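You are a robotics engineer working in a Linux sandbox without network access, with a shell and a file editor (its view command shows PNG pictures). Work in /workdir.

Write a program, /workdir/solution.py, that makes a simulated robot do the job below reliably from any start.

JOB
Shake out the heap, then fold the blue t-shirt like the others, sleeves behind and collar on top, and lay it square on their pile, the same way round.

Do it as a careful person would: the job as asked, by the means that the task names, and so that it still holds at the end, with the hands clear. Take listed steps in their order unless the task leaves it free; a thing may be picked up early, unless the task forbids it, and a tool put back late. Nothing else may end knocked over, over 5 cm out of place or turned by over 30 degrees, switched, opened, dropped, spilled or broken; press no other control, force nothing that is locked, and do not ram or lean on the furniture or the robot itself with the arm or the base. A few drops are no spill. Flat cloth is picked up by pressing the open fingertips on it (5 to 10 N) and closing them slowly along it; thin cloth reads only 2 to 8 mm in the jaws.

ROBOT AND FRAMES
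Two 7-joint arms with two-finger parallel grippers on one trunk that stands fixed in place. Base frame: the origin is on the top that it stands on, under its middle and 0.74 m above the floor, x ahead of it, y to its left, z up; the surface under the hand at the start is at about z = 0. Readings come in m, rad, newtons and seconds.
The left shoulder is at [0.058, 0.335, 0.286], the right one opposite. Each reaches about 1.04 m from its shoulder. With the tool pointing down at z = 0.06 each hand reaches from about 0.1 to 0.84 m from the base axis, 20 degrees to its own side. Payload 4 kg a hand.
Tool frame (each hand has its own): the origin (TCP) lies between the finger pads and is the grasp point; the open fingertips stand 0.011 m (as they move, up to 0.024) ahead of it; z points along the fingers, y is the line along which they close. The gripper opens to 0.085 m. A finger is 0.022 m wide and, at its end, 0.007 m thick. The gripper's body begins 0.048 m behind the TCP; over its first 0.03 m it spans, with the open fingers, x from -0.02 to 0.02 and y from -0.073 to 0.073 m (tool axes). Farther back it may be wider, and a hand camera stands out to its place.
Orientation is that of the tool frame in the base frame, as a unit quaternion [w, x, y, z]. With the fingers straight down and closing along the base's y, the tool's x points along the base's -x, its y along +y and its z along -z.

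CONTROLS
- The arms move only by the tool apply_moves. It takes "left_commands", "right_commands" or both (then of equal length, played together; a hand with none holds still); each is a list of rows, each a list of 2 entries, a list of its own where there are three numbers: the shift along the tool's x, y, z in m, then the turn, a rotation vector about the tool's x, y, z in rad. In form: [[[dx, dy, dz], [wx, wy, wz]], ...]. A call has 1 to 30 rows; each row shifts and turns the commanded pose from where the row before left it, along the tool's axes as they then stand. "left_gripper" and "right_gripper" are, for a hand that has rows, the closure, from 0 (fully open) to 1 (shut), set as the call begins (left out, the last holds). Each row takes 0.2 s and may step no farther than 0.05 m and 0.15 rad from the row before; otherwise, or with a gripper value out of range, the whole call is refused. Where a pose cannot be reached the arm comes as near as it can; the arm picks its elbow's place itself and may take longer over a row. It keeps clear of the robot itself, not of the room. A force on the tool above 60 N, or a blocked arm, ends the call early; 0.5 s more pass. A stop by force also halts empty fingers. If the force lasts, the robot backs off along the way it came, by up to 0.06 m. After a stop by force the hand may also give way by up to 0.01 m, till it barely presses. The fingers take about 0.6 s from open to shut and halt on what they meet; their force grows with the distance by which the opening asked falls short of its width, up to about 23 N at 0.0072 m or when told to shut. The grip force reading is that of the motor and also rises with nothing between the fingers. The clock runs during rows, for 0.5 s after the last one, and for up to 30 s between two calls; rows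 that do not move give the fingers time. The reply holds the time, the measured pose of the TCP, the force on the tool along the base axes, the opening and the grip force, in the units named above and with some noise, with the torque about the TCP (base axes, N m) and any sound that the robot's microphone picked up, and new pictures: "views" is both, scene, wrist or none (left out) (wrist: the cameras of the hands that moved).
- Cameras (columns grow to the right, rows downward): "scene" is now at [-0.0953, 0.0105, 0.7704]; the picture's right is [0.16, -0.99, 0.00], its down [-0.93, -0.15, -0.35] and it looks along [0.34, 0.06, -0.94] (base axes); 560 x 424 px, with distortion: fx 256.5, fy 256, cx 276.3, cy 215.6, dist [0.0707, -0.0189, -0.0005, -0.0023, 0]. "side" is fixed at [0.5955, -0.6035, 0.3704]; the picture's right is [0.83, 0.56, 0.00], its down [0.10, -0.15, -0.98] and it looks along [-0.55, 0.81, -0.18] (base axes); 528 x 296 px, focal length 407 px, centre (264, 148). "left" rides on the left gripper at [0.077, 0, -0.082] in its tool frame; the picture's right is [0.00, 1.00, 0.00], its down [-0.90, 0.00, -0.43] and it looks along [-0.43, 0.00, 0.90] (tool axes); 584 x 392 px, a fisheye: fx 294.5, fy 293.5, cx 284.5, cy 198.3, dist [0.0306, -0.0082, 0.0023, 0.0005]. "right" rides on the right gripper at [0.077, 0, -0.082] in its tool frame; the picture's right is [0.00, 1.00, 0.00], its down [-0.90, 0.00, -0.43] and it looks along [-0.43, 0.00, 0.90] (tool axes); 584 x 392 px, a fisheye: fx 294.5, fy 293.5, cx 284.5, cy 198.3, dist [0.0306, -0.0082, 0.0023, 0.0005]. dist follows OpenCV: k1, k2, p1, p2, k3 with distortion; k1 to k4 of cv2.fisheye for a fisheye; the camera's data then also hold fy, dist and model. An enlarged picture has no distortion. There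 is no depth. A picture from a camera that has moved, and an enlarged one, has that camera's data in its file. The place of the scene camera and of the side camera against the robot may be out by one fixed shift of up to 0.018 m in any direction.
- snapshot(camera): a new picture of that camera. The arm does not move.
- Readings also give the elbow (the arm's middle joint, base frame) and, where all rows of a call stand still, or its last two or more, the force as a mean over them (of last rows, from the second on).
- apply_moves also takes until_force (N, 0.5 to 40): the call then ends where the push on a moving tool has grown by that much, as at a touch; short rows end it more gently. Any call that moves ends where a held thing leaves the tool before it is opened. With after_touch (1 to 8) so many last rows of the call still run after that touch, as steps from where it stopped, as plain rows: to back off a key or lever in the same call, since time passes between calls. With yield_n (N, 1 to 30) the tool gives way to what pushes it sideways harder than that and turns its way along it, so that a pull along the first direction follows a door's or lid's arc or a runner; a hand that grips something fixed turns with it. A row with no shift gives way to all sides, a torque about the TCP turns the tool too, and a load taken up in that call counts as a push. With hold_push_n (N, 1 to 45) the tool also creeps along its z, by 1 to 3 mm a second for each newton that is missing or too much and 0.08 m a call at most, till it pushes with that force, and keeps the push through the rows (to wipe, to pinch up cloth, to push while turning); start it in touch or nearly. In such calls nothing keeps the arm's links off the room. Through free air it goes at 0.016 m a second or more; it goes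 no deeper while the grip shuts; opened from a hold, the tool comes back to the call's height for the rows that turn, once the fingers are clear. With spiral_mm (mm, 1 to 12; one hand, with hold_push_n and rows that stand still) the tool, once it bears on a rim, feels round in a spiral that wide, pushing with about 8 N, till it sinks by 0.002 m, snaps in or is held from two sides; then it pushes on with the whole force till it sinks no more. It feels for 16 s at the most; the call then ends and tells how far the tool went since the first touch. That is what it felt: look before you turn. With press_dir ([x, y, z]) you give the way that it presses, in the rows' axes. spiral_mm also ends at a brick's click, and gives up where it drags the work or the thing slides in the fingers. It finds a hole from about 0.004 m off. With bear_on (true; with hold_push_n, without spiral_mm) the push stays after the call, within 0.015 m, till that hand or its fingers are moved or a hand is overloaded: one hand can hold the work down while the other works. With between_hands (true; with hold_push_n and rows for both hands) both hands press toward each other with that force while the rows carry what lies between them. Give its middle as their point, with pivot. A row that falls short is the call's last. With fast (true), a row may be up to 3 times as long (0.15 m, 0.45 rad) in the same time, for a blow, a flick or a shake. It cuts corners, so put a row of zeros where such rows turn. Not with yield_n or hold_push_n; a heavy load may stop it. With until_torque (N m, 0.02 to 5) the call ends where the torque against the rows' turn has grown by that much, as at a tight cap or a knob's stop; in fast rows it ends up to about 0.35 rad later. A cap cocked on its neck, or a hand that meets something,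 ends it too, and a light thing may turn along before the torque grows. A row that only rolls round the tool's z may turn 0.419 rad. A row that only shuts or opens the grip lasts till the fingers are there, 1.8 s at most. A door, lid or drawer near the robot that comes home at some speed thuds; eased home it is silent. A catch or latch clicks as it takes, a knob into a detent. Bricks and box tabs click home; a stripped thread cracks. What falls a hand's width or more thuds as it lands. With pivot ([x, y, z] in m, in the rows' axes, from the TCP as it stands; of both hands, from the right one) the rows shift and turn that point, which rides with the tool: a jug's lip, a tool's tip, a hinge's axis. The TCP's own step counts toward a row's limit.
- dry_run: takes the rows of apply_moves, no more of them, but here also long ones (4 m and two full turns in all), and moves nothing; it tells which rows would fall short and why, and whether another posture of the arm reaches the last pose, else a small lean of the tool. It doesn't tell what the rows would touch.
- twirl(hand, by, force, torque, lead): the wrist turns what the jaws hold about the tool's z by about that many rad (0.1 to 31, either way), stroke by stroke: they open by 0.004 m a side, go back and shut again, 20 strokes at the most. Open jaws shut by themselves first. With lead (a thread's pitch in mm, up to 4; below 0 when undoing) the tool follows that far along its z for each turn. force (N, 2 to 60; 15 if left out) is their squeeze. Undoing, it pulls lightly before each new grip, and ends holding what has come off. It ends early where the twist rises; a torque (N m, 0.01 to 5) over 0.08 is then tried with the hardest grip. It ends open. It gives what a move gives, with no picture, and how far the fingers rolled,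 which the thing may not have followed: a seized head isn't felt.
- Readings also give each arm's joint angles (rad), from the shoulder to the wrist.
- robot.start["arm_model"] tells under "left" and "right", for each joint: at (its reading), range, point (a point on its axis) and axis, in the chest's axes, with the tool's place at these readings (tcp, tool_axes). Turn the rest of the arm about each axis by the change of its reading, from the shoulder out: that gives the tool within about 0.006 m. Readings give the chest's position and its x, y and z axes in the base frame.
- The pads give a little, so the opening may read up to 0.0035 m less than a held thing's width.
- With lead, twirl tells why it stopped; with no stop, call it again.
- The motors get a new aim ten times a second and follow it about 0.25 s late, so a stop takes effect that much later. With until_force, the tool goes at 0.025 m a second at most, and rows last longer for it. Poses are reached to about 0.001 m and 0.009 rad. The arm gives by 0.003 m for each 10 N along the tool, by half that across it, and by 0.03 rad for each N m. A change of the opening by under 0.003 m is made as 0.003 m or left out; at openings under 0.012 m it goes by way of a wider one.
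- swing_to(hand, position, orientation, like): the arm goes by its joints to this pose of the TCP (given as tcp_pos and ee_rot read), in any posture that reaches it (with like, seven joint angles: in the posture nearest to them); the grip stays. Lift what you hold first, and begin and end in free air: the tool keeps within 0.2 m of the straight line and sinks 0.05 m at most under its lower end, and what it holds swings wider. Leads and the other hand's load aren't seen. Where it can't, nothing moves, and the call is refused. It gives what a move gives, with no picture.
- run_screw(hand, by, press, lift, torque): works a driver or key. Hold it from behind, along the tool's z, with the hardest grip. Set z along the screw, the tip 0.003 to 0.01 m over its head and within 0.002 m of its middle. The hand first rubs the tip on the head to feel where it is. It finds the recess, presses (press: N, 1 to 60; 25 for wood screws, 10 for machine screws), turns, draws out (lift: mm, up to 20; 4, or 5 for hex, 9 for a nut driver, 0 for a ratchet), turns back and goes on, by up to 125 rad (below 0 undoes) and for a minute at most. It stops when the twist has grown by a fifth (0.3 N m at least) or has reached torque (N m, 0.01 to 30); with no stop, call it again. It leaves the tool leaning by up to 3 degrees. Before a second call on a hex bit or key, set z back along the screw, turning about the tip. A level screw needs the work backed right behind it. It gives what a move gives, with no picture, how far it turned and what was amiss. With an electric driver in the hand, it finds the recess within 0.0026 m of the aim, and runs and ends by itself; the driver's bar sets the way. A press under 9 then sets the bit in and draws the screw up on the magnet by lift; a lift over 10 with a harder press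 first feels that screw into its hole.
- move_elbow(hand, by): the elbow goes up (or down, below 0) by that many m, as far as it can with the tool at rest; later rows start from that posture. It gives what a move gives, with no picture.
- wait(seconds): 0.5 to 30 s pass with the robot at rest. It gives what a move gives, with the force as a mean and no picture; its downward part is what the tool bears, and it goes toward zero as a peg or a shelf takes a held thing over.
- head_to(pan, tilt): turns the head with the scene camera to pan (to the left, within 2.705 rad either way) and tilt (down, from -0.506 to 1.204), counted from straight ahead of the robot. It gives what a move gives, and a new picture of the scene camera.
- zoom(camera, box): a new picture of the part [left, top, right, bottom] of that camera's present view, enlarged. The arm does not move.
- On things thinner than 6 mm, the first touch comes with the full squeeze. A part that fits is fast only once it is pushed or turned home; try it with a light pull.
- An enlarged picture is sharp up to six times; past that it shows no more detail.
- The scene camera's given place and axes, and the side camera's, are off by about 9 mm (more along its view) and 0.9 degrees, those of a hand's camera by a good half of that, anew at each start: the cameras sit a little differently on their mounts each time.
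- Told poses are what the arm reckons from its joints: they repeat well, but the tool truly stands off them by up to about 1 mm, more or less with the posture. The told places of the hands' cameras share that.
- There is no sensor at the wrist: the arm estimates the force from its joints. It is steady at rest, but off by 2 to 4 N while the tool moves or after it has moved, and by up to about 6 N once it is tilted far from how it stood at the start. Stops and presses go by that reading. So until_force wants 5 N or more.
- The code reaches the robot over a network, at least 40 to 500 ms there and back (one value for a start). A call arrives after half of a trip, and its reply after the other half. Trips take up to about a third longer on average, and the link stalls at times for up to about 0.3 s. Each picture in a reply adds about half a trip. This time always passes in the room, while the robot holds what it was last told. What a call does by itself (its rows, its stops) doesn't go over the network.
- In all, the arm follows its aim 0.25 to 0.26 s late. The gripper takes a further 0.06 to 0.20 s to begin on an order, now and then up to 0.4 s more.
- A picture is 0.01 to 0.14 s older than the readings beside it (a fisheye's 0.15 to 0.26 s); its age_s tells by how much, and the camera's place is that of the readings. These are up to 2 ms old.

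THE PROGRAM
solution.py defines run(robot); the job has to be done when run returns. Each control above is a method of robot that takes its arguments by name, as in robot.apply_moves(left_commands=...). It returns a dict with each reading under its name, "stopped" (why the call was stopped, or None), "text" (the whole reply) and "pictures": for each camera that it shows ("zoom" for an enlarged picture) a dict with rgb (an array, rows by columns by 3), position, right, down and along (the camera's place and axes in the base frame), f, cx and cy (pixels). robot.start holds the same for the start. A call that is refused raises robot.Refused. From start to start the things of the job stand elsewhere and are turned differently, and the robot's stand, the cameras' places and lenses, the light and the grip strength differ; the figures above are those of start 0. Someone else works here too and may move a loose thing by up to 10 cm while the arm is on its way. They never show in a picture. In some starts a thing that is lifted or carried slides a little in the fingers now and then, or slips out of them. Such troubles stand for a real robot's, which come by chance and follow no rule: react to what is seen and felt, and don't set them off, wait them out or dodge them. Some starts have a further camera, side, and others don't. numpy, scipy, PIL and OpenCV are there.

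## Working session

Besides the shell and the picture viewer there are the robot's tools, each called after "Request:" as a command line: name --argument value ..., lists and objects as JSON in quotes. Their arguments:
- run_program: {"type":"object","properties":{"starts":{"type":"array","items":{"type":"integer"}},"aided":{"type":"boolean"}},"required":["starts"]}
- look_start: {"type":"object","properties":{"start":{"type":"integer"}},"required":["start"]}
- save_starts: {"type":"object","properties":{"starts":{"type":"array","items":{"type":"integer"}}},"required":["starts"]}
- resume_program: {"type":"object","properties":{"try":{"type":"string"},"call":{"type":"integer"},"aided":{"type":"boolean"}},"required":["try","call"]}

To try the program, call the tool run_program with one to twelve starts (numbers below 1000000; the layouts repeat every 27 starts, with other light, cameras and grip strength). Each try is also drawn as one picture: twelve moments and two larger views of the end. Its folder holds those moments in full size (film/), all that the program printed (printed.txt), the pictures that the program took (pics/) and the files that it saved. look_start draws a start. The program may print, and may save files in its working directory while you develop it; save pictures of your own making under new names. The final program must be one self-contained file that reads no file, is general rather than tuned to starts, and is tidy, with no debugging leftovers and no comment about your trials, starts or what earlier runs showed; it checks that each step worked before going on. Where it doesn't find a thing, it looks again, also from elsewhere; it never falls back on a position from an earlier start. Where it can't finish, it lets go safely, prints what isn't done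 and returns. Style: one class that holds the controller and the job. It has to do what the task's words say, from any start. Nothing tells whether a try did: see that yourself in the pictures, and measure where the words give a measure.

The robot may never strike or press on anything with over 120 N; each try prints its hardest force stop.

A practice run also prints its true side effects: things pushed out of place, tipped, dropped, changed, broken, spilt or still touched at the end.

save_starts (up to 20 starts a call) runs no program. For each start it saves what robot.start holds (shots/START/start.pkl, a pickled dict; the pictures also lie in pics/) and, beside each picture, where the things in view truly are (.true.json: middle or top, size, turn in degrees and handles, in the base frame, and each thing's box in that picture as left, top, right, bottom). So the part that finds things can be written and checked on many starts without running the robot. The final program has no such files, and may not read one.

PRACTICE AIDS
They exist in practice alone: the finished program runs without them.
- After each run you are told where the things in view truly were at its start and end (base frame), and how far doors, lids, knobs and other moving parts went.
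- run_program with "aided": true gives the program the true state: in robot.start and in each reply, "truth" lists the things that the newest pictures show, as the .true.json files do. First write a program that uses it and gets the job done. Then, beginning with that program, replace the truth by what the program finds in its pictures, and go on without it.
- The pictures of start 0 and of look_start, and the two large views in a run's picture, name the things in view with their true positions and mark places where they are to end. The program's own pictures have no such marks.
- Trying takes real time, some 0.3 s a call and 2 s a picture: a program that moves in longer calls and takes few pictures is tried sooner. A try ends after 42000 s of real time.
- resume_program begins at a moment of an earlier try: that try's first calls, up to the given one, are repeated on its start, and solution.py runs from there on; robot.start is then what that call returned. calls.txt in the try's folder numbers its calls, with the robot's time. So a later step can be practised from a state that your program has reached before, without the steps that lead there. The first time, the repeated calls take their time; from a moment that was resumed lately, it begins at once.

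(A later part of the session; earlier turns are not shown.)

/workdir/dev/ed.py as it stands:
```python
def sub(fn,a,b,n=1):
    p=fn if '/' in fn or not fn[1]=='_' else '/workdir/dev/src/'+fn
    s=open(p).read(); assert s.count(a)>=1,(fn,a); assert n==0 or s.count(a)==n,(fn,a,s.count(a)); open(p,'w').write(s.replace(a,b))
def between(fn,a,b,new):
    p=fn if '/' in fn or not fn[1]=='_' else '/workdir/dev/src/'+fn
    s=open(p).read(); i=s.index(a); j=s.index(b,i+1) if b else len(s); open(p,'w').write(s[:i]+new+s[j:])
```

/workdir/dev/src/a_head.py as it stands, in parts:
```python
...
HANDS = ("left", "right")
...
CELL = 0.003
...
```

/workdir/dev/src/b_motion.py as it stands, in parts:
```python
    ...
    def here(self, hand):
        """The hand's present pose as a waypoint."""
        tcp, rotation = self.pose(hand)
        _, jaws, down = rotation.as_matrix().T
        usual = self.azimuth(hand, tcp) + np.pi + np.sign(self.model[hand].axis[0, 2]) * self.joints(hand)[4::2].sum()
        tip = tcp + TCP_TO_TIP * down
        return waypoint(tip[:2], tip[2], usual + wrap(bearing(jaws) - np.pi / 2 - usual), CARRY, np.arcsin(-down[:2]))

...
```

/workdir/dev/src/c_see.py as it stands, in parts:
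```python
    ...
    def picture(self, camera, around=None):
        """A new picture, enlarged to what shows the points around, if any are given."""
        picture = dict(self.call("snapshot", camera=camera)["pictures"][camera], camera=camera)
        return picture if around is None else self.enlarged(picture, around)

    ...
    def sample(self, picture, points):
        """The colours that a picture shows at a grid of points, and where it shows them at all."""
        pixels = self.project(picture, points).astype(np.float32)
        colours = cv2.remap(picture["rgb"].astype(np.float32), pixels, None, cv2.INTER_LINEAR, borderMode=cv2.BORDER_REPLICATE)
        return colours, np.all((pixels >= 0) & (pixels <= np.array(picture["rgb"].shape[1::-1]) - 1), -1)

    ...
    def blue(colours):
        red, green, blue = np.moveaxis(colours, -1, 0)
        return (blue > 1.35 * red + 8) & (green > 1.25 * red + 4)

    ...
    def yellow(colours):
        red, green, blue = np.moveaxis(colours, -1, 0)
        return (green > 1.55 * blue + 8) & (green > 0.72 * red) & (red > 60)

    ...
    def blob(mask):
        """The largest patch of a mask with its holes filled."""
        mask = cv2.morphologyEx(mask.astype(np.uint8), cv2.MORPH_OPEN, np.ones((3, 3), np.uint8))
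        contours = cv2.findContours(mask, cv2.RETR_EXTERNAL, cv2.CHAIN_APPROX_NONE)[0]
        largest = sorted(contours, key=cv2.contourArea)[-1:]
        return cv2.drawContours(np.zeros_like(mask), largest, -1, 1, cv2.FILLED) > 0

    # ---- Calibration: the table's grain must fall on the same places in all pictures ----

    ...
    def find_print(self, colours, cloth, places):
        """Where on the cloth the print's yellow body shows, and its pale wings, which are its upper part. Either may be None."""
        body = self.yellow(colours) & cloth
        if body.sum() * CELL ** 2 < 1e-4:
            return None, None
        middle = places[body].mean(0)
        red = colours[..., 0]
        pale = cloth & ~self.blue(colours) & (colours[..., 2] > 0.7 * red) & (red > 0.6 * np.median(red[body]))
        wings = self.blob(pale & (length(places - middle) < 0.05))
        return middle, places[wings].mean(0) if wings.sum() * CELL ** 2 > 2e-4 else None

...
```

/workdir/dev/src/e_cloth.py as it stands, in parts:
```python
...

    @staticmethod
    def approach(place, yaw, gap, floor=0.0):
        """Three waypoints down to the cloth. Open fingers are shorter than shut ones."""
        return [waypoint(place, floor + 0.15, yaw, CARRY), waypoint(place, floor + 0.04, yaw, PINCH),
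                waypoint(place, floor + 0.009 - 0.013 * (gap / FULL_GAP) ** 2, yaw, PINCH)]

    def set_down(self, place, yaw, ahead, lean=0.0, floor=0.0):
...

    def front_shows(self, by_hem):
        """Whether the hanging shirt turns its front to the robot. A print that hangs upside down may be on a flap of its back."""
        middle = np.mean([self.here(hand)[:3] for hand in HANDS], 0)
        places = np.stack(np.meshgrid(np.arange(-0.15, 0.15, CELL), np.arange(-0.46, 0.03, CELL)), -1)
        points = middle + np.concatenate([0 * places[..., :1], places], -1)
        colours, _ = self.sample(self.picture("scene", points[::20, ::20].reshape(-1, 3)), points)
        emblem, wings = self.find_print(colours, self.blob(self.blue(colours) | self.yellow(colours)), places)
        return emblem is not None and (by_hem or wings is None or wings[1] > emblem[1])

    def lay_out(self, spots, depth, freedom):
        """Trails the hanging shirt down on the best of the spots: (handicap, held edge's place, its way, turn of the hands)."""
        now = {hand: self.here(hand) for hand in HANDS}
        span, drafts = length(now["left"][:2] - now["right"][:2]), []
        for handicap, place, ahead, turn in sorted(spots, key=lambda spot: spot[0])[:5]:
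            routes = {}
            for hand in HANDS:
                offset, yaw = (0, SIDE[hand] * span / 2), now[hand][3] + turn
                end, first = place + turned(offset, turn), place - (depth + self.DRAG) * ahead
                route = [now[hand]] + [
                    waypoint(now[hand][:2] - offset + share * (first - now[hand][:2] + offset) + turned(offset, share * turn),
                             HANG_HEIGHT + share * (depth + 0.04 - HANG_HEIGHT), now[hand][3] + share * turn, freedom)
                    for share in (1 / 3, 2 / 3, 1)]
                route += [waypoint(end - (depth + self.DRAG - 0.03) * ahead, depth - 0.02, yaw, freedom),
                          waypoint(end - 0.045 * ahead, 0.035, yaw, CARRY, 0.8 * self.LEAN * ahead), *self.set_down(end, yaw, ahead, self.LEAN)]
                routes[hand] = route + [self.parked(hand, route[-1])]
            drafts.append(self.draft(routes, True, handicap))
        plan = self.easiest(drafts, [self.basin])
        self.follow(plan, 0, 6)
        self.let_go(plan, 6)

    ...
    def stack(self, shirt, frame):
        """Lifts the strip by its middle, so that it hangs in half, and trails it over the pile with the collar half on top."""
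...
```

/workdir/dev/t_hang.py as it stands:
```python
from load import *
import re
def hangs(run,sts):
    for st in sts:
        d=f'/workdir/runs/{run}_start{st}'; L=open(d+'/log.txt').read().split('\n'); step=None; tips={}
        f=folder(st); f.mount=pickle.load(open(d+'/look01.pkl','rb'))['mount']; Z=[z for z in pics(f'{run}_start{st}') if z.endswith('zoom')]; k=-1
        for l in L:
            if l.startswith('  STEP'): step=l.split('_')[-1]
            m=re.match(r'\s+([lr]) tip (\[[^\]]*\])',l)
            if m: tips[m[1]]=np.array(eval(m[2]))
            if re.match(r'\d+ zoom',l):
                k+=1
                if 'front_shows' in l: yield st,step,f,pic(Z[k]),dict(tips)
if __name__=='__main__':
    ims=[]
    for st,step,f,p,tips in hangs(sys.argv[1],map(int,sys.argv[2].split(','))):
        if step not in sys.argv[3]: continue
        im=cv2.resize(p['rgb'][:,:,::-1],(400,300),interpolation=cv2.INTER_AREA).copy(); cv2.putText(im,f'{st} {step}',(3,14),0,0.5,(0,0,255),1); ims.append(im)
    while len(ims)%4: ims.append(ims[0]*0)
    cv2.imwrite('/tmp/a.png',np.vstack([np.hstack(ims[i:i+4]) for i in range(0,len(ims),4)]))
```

View /tmp/a.png

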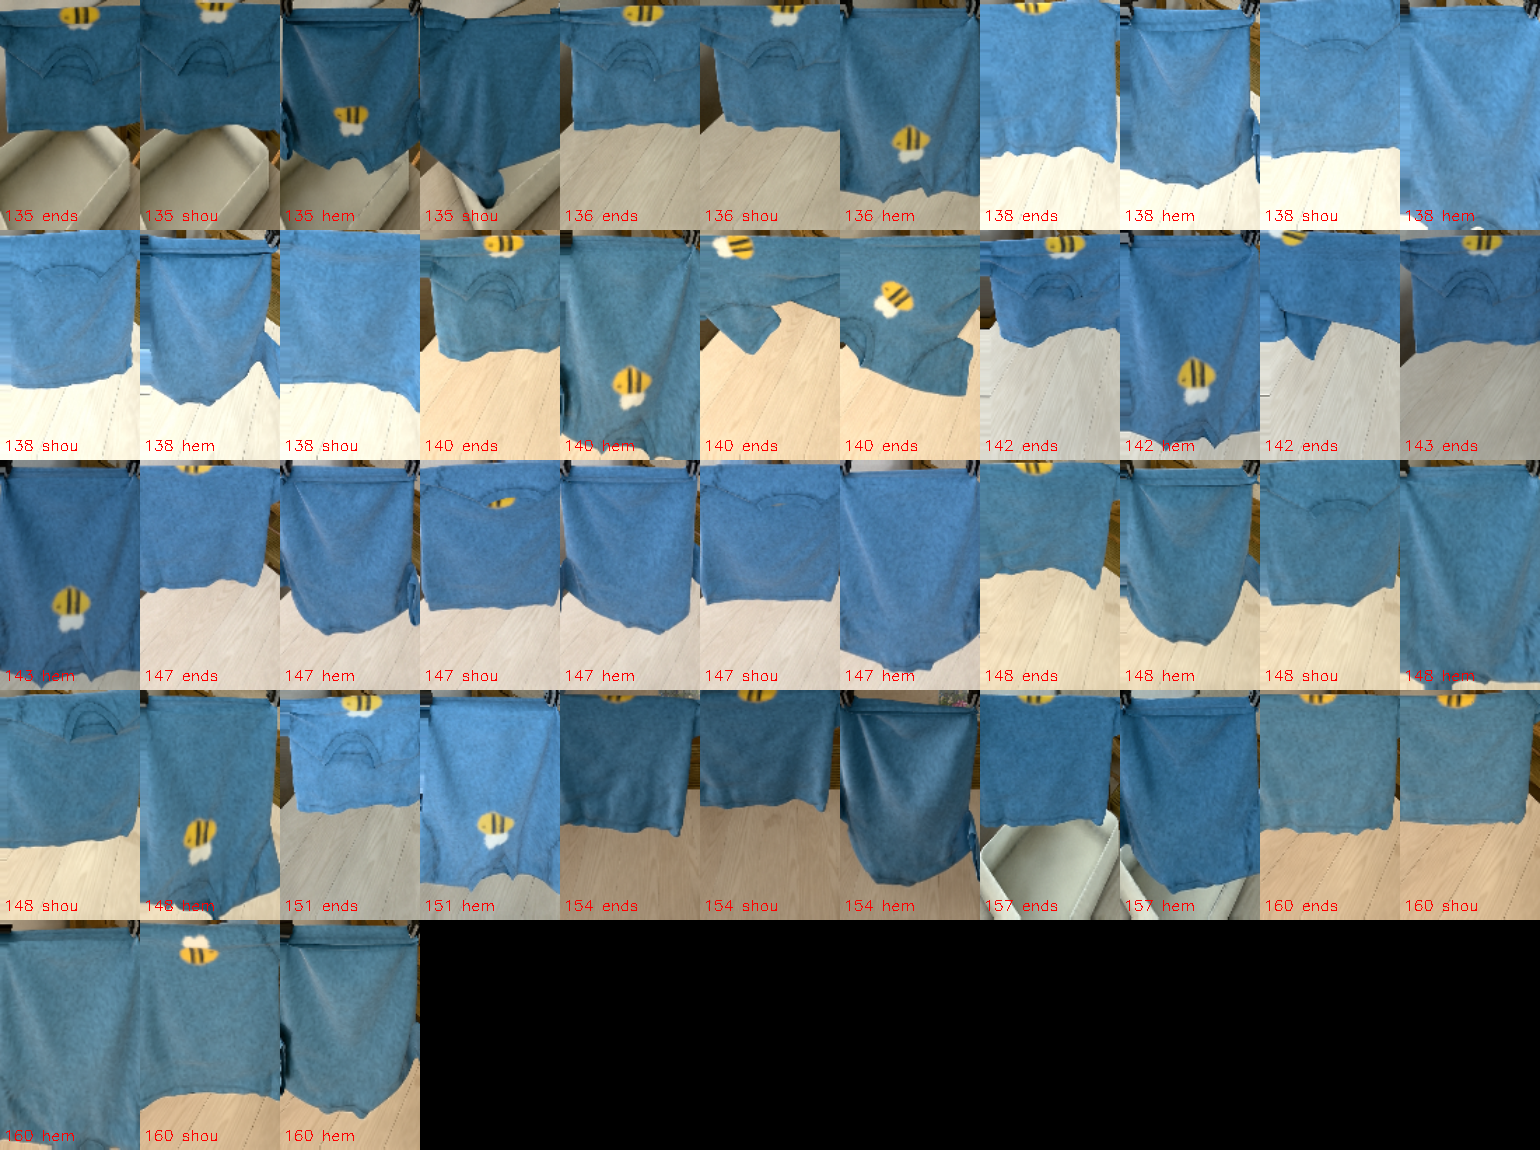

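```bash
cd /workdir/dev; python3 - <<'E'
from ed import *
between('e_cloth.py','    def front_shows','    def lay_out','''    def front_shows(self, by_hem):
        """Whether the hanging shirt turns its front to the robot. A print that hangs upside down may be on a flap of its back."""
        middle = np.mean([self.here(hand)[:3] for hand in HANDS], 0)
        places = np.stack(np.meshgrid(np.arange(-0.09, 0.09, CELL), np.arange(-0.46, 0.06, CELL)), -1)
        points = middle + np.concatenate([0 * places[..., :1], places], -1)
        colours, _ = self.sample(self.picture("scene", points.reshape(-1, 3)), points)
        emblem, wings = self.find_print(colours, self.hull(self.blob(self.blue(colours))), places)
        return emblem is not None and (by_hem or wings is None or wings[1] > emblem[1])

''')
sub('c_see.py','''    # ---- Calibration''','''    @staticmethod
    def hull(mask):
        mask = mask.astype(np.uint8)
        return (cv2.fillConvexPoly(mask, cv2.convexHull(cv2.findNonZero(mask)), 1) if mask.any() else mask) > 0

    # ---- Calibration''')
sub('c_see.py','''        body = self.yellow(colours) & cloth
        if body.sum() * CELL ** 2 < 1e-4:
''','''        body = self.yellow(colours) & cloth & (colours[..., 0] > 0.7 * colours[cloth, 2].sum() / max(cloth.sum(), 1))
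        if self.blob(body).sum() * CELL ** 2 < 1e-4:
''')
E
cat > t_hang2.py <<'E'
from t_hang import *
ims=[]
for run,sts in zip(sys.argv[1::2],sys.argv[2::2]):
  for st,step,f,p,tips in hangs(run,map(int,sts.split(','))):
    middle=(tips['l']+tips['r'])/2
    places=np.stack(np.meshgrid(np.arange(-0.09,0.09,CELL),np.arange(-0.46,0.06,CELL)),-1)
    colours,_=f.sample(p,middle+np.concatenate([0*places[...,:1],places],-1))
    im=cv2.resize(np.clip(colours,0,255).astype(np.uint8)[::-1,::-1,::-1],None,fx=1.7,fy=1.7).copy()
    e,w=f.find_print(colours,f.hull(f.blob(f.blue(colours))),places)
    for q,c in ((e,(0,0,255)),(w,(255,0,255))):
        if q is not None: cv2.circle(im,(int((0.09-q[0])/CELL*1.7),int((0.06-q[1])/CELL*1.7)),3,c,-1)
    front=e is not None and (step=='hem' or w is None or w[1]>e[1])
    cv2.putText(im,f'{st} {step[:4]}',(3,285),0,0.5,(0,0,255),1); cv2.putText(im,'FRONT' if front else 'back',(3,265),0,0.5,(0,0,255),1); ims.append(im)
while len(ims)%16: ims.append(ims[0]*0)
cv2.imwrite('/tmp/a.png',np.vstack([np.hstack(ims[i:i+16]) for i in range(0,len(ims),16)]))
E
python3 t_hang2.py 014 135,136,138,140,142,143,147,148,151,154,157,160
```

```text
(no output)
```

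View /tmp/a.png

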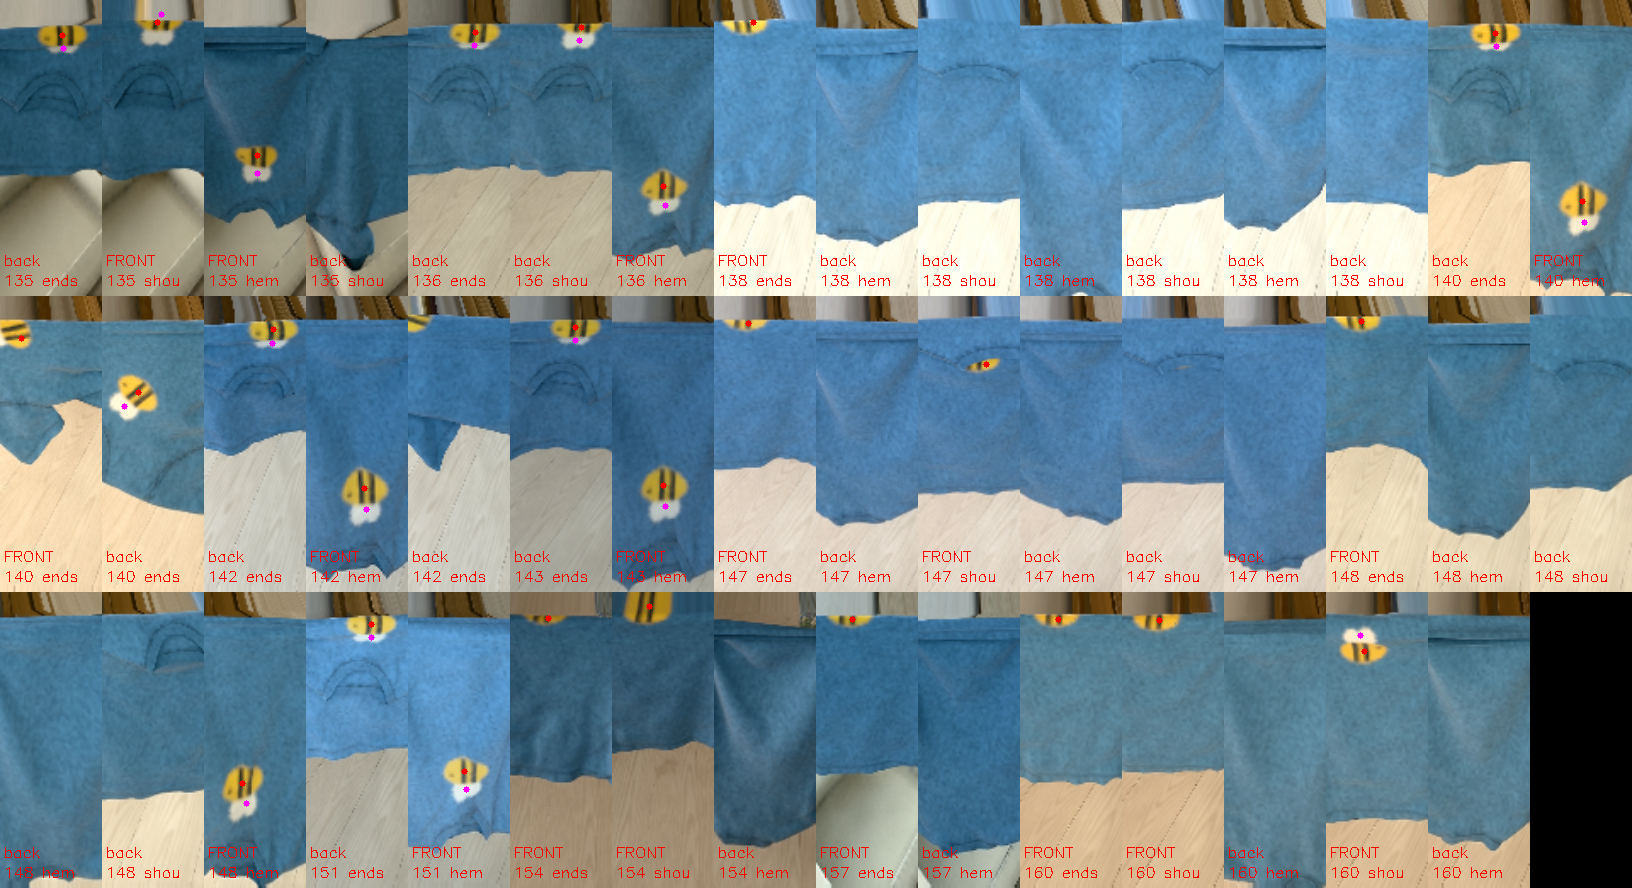

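```bash
cd /workdir/dev; python3 - <<'E'
from ed import *
sub('e_cloth.py','np.arange(-0.09, 0.09, CELL), np.arange(-0.46, 0.06, CELL)','np.arange(-0.11, 0.11, CELL), np.arange(-0.46, -0.1 if by_hem else 0.045, CELL)')
E
cd ../runs; for s in 135 157; do grep -E "BASIN|SETBACK|basin_plan" 014_start$s/log.txt | head -16 | cut -c1-150; done; echo; grep -h -E "BASIN" 014_start1{36,38,40,42,43,47,48,51,54,60}/log.txt | paste - - 2>/dev/null | head -0; for s in 136 138 140 142 143 147 148 151 154 160; do echo $s $(grep -E "BASIN (left|right|scene) 0.(008|12)" 014_start$s/log.txt | awk '{print substr($2,1,1) $4}' | tr '\n' ' '); done
```

```text
  BASIN scene 0.3 0.0296 [0.499 0.058] 130 ([0.519, 0.055, 0.043], -48.0)
  BASIN scene 0.3 0.0355 [0.49  0.026] 132 ([0.519, 0.055, 0.043], -48.0)
  PLAN cost 7 strain 0.1 handicap 0 basin_plan of 4 0.2s clear {'smooth': 6}
  BASIN left 0.008 0.0147 [0.521 0.019] 120 ([0.519, 0.055, 0.043], -48.0)
  BASIN left 0.12 0.0337 [0.517 0.054] 132 ([0.519, 0.055, 0.043], -48.0)
  SETBACK the basin has been moved
  BASIN scene 0.3 0.0359 [0.49  0.026] 132 ([0.519, 0.055, 0.043], -48.0)
  PLAN cost 7 strain 0.1 handicap 0 basin_plan of 4 0.4s clear {'smooth': 6}
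  BASIN left 0.008 0.0153 [0.506 0.044] 123 ([0.519, 0.055, 0.043], -48.0)
  BASIN left 0.12 0.0319 [0.517 0.054] 132 ([0.519, 0.055, 0.043], -48.0)
  SETBACK the basin has been moved
  BASIN scene 0.3 0.0356 [0.49  0.026] 132 ([0.519, 0.055, 0.043], -48.0)
  PLAN cost 7 strain 0.1 handicap 0 basin_plan of 4 0.2s clear {'smooth': 6}
  BASIN left 0.008 0.0165 [0.506 0.044] 122 ([0.519, 0.055, 0.043], -48.0)
  BASIN left 0.12 0.0347 [0.517 0.054] 132 ([0.519, 0.055, 0.043], -48.0)
  SETBACK the basin has been moved
  BASIN scene 0.3 0.0357 [ 0.493 -0.03 ] 140 ([0.507, -0.006, 0.043], -41.0)
  BASIN scene 0.3 0.0331 [ 0.488 -0.029] 138 ([0.507, -0.006, 0.043], -41.0)
  PLAN cost 6 strain 0.1 handicap 0 basin_plan of 5 0.3s clear {'smooth': 5}
  BASIN right 0.008 0.0202 [ 0.518 -0.034] 129 ([0.507, -0.006, 0.043], -41.0)
  BASIN right 0.12 0.0338 [ 0.523 -0.023] 136 ([0.507, -0.006, 0.043], -41.0)
  SETBACK the basin has been moved
  BASIN scene 0.3 0.0329 [ 0.488 -0.029] 138 ([0.507, -0.006, 0.043], -41.0)
  PLAN cost 6 strain 0.1 handicap 0 basin_plan of 5 0.2s clear {'smooth': 5}
  BASIN right 0.008 0.0205 [ 0.518 -0.034] 129 ([0.507, -0.006, 0.043], -41.0)
  BASIN right 0.12 0.0338 [ 0.522 -0.022] 136 ([0.507, -0.006, 0.043], -41.0)
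  SETBACK the basin has been moved
  BASIN scene 0.3 0.0331 [ 0.488 -0.029] 138 ([0.507, -0.006, 0.043], -41.0)
  PLAN cost 6 strain 0.1 handicap 0 basin_plan of 5 0.2s clear {'smooth': 5}
  BASIN right 0.008 0.0210 [ 0.518 -0.034] 129 ([0.507, -0.006, 0.043], -41.0)
  BASIN right 0.12 0.0340 [ 0.522 -0.022] 136 ([0.507, -0.006, 0.043], -41.0)
  SETBACK the basin has been moved

136 l0.0412 l0.0412 s0.0416 s0.0416 l0.0259 l0.0259 s0.0341 s0.0341 s0.0427 s0.0427
138 r0.0302 r0.0302 s0.0352 s0.0351
140 r0.0282 r0.0282 s0.0280 s0.0280
142 r0.0361 r0.0361 s0.0285 s0.0229
143 r0.0395 r0.0395 s0.0339 s0.0339 r0.0474 r0.0474 s0.0323 s0.0323 s0.0361 s0.0361
147 l0.0358 l0.0358 s0.0384 s0.0384
148 r0.0399 r0.0399 s0.0398 s0.0398
151 r0.0414 r0.0414 s0.0481 s0.0481 r0.0338 r0.0338 s0.0228 s0.0179 s0.0467 s0.0467
154 r0.0402 r0.0402 s0.0318 s0.0318 r0.0433 r0.0433 s0.0320 s0.0320 s0.0391 s0.0391
160 r0.0420 r0.0421 s0.0424 s0.0424
```

```bash
cd /workdir/runs; for s in 140 142; do echo == $s; grep -A16 "stacking_plan" 014_start$s/log.txt | cut -c1-260; done; echo == 154; grep -B14 -A8 "SETBACK" 014_start154/log.txt | cut -c1-260; echo; echo == 142b;  grep -B16 -A3 "SETBACK an arm" 014_start142/log.txt | cut -c1-260
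```

```text
== 140
  PLAN cost 67 strain 13.9 handicap 0 stacking_plan of 4 8.3s clear {'llean': '5@18', 'rlean': '31@18', 'smooth': 21}
125 swing_to[] swing<set_out<pinch clock 326.5 real 39/4816 
     l tip [0.3311, 0.5391, 0.2298] yaw/lean [2.25, 0.06, -0.03] F [0.4, -0.8, 0.4] gap 0.0196 0.1 [0.0, 0.2, 0.8, 1.9, -0.1, 1.2, 1.6]
126 swing_to[] swing<set_out<pinch clock 331.5 real 18/4834 
     r tip [0.3299, -0.5403, 0.2304] yaw/lean [2.41, 0.06, 0.05] F [-0.1, 0.3, 0.6] gap 0.02 0.1 [-0.4, 0.2, 0.2, 1.9, 0.0, 1.1, -0.1]
127 apply_moves[19] follow<follow<set_out clock 336.1 real 14/4847 STOP stopped in row 19 (right hand): the force on the tool passed its limit at 60 N (the readings are from after the stop); the commanded pose is now the measured one
     l tip [0.3643, -0.0417, 0.1513] yaw/lean [0.8, -0.05, 0.18] F [-0.8, -0.9, 1.1] gap 0.0596 0.1 [0.9, 0.4, 0.1, 1.8, -0.2, 0.8, 1.7]
     r tip [0.4439, -0.1222, 0.155] yaw/lean [3.66, -0.0, -0.09] F [-0.6, 0.7, 0.7] gap 0.06 0.1 [0.2, 0.4, -0.4, 1.8, 0.1, 0.9, -0.0]
     | stops so far: 1, the hardest at 60 N
  SETBACK stopped in row 19 (right hand): the force on the tool passed its limit at 60 N (the readings are from after the stop); the commanded pose is now the measured one
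128 apply_moves[2] park<park<fold_and_stack clock 337.4 real 3/4851 
     r tip [0.445, -0.1246, 0.177] yaw/lean [3.65, -0.01, -0.06] F [-0.2, 0.4, -0.4] gap 0.06 0.0 [0.2, 0.4, -0.4, 1.7, 0.1, 1.0, -0.1]
     | stops so far: 1, the hardest at 60 N
129 apply_moves[2] park<park<fold_and_stack clock 339.5 real 5/4856 
     l tip [0.3652, -0.0381, 0.1757] yaw/lean [0.79, -0.05, 0.16] F [-0.4, -0.2, 0.9] gap 0.0596 0.1 [0.9, 0.4, 0.1, 1.7, -0.2, 0.9, 1.6]
     | stops so far: 1, the hardest at 60 N
130 swing_to[] swing<park<park clock 342.8 real 9/4865 
== 142
  PLAN cost 75 strain 14.4 handicap 0 stacking_plan of 4 8.0s clear {'rlean': '36@18', 'rroll': '4@2', 'smooth': 23}
124 swing_to[] swing<set_out<pinch clock 284.5 real 31/3977 
     l tip [0.3298, 0.54, 0.2298] yaw/lean [2.36, 0.08, -0.01] F [-0.5, -2.1, 0.9] gap 0.0199 0.0 [0.0, 0.2, 0.8, 1.9, -0.1, 1.2, 1.6]
125 swing_to[] swing<set_out<pinch clock 295.9 real 30/4008 
     r tip [0.3303, -0.5402, 0.23] yaw/lean [5.16, 0.02, 0.05] F [0.3, -0.8, 1.5] gap 0.0203 0.1 [-0.5, 0.1, 0.1, 1.9, 0.0, 1.1, 2.6]
126 apply_moves[22] follow<follow<set_out clock 300.9 real 15/4023 STOP stopped in row 22 (right hand): the arm was blocked (hand on the other arm); the commanded pose is now the measured one
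     l tip [0.3347, -0.1446, 0.1558] yaw/lean [0.71, -0.08, 0.16] F [-2.9, -0.9, 1.6] gap 0.08 0.2 [1.1, 0.5, 0.1, 1.6, -0.1, 0.9, 1.5]
     r tip [0.3504, -0.2564, 0.1701] yaw/lean [6.89, 0.21, 0.26] F [-1.6, -1.2, 0.3] gap 0.0796 0.0 [0.1, 0.4, -0.5, 1.9, 0.3, 1.2, 3.1]
     | stops so far: 1
  SETBACK stopped in row 22 (right hand): the arm was blocked (hand on the other arm); the commanded pose is now the measured one
127 apply_moves[2] park<park<fold_and_stack clock 301.9 real 3/4026 
     r tip [0.3506, -0.257, 0.1783] yaw/lean [6.87, 0.22, 0.29] F [-1.6, -0.2, 1.0] gap 0.08 0.0 [0.1, 0.4, -0.4, 1.8, 0.3, 1.3, 3.0]
     | stops so far: 1
128 apply_moves[2] park<park<fold_and_stack clock 302.9 real 3/4029 
     l tip [0.3409, -0.1375, 0.1736] yaw/lean [0.7, -0.09, 0.1] F [0.3, 0.6, -3.6] gap 0.0792 0.1 [1.1, 0.5, 0.1, 1.5, -0.1, 1.0, 1.5]
     | stops so far: 1
129 swing_to[] swing<park<park clock 305.7 real 9/4038 
== 154
170 swing_to[] swing<withdraw<let_go clock 390.8 real 15/6303 
     l tip [-0.1974, 0.1961, 0.2801] yaw/lean [-0.13, 0.1, -0.17] F [-2.2, -0.7, 1.6] gap 0.0304 0.0 [1.7, 0.0, -0.7, 1.9, -0.2, 1.3, 0.9]
171 swing_to[] swing<withdraw<let_go clock 392.6 real 5/6307 
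     r tip [-0.0537, 0.1979, 0.2801] yaw/lean [6.17, 0.27, -0.04] F [-0.6, -0.3, -1.0] gap 0.0301 0.1 [1.3, 0.6, -0.5, 1.2, -0.0, 1.3, 1.3]
172 swing_to REFUSED swing_to was refused: it found no way there; nothing moved
173 swing_to[] swing<withdraw<let_go clock 394.9 real 3/6314 
     r tip [0.0682, 0.1381, 0.2799] yaw/lean [5.84, 0.12, 0.06] F [-1.6, -0.3, 0.8] gap 0.0301 0.0 [1.3, 0.5, -0.3, 1.3, 0.0, 1.5, 1.1]
174 swing_to REFUSED swing_to was refused: it found no way there; nothing moved
175 swing_to[] swing<withdraw<let_go clock 398.2 real 5/6321 
     r tip [0.2293, 0.1035, 0.2795] yaw/lean [5.65, 0.04, -0.0] F [0.6, 1.5, -0.7] gap 0.0301 0.1 [1.0, 0.4, -0.3, 1.4, 0.1, 1.4, 1.3]
176 swing_to[] swing<withdraw<let_go clock 406.9 real 20/6342 
     l tip [0.3301, 0.5401, 0.2298] yaw/lean [1.31, 0.11, -0.22] F [-0.6, -2.2, 1.3] gap 0.0304 0.0 [0.4, 0.2, 1.0, 1.9, 0.1, 1.1, 2.4]
177 swing_to[] swing<withdraw<let_go clock 411.4 real 12/6354 
     r tip [0.3307, -0.5399, 0.2298] yaw/lean [3.95, 0.07, 0.03] F [-0.9, 0.9, -0.8] gap 0.0301 0.0 [-0.2, 0.2, 0.5, 1.9, -0.0, 1.2, 1.5]
  SETBACK an arm fell short
178 snapshot[] picture<turn_head<look clock None real 1/6355 
179 zoom[] enlarged<look<look clock None real 2/6357 
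  LOOK 7 share 0.30 emblem [-0.19757958  0.08423165] {'name': 'blue t-shirt', 'centre': [-0.208, 0.118, 0.056], 'corners': [[-0.09, 0.058, 0.062], [-0.162, 0.25, 0.064], [-0.349, 0.16, 0.058], [-0.236, -0.008, 0.065]], 'top_z': 0.078, 'own_corners': [[-0.299, 
  ONPILE 7
180 head_to[] turn_head<restore_basin<trial clock 414.3 real 8/6365 
181 snapshot[] picture<turn_head<restore_basin clock None real 1/6366 
  PLAN cost 9 strain 0.2 handicap 0 basin_plan of 4 0.2s clear {'smooth': 8}
182 swing_to[] swing<set_out<slide_basin clock 416.6 real 5/6372 

== 142b
     r tip [0.2973, -0.423, 0.3747] yaw/lean [2.2, 0.0, 0.03] F [0.0, -0.4, 1.2] gap 0.0044 32.3 [-0.0, -0.2, 0.2, 1.7, 0.1, 1.6, -0.7]
     | left hand out of reach, approached as far as the arm can: row 3 (row 3: the arm would meet the robot's body; short by 0.005 m and 0.052 rad)
     | stops so far: 1
     T ([[0.244, -0.351, 0.195], [0.294, -0.416, 0.34], [0.163, -0.166, 0.173], [0.107, -0.054, 0.206]], [0.096, -0.016, 0.365], 0.15, 0.399)
149 apply_moves[10] follow<follow<lay_out clock 359.7 real 28/4986 
     l tip [0.0749, -0.0285, 0.3747] yaw/lean [0.1, -0.66, -0.31] F [0.9, -0.6, 1.5] gap 0.0036 32.6 [1.9, 0.5, -0.1, 1.2, 0.5, 2.0, 1.2]
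     r tip [0.2933, -0.4268, 0.3624] yaw/lean [2.23, 0.01, 0.03] F [-3.4, 2.0, 0.3] gap 0.0044 32.8 [-0.0, -0.2, 0.2, 1.7, 0.1, 1.6, -0.6]
     | left hand out of reach, approached as far as the arm can: row 1 (row 1: the arm would meet the robot's body; short by 0.039 m and 0.087 rad)
     | stops so far: 1
     T ([[0.238, -0.348, 0.186], [0.29, -0.418, 0.328], [0.166, -0.16, 0.17], [0.111, -0.05, 0.206]], [0.096, -0.016, 0.365], 0.15, 0.398)
150 apply_moves[9] follow<follow<lay_out clock 361.1 real 41/5027 
     l tip [0.0643, -0.0329, 0.3531] yaw/lean [0.03, -0.66, -0.32] F [0.1, -1.2, 1.0] gap 0.0036 33.4 [1.8, 0.5, -0.4, 1.3, 0.6, 2.0, 1.2]
     r tip [0.3008, -0.4214, 0.3378] yaw/lean [2.26, 0.04, 0.02] F [0.9, 0.9, 0.1] gap 0.0044 32.8 [-0.0, -0.1, 0.2, 1.8, 0.1, 1.5, -0.6]
     | left hand out of reach, approached as far as the arm can: row 1 (row 1: the arm would meet the robot's body; short by 0.008 m and 0.035 rad)
     | stops so far: 1
     T ([[0.242, -0.347, 0.162], [0.297, -0.413, 0.304], [0.154, -0.165, 0.146], [0.088, -0.057, 0.183]], [0.086, -0.021, 0.343], 0.15, 0.375)
  SETBACK an arm fell short
151 apply_moves[2] park<park<fold_and_stack clock 362.5 real 43/5070 
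     r tip [0.3006, -0.4222, 0.3379] yaw/lean [2.26, 0.04, 0.02] F [0.5, -0.8, -0.6] gap 0.0304 0.0 [-0.0, -0.1, 0.2, 1.8, 0.1, 1.5, -0.6]
     | stops so far: 1
```

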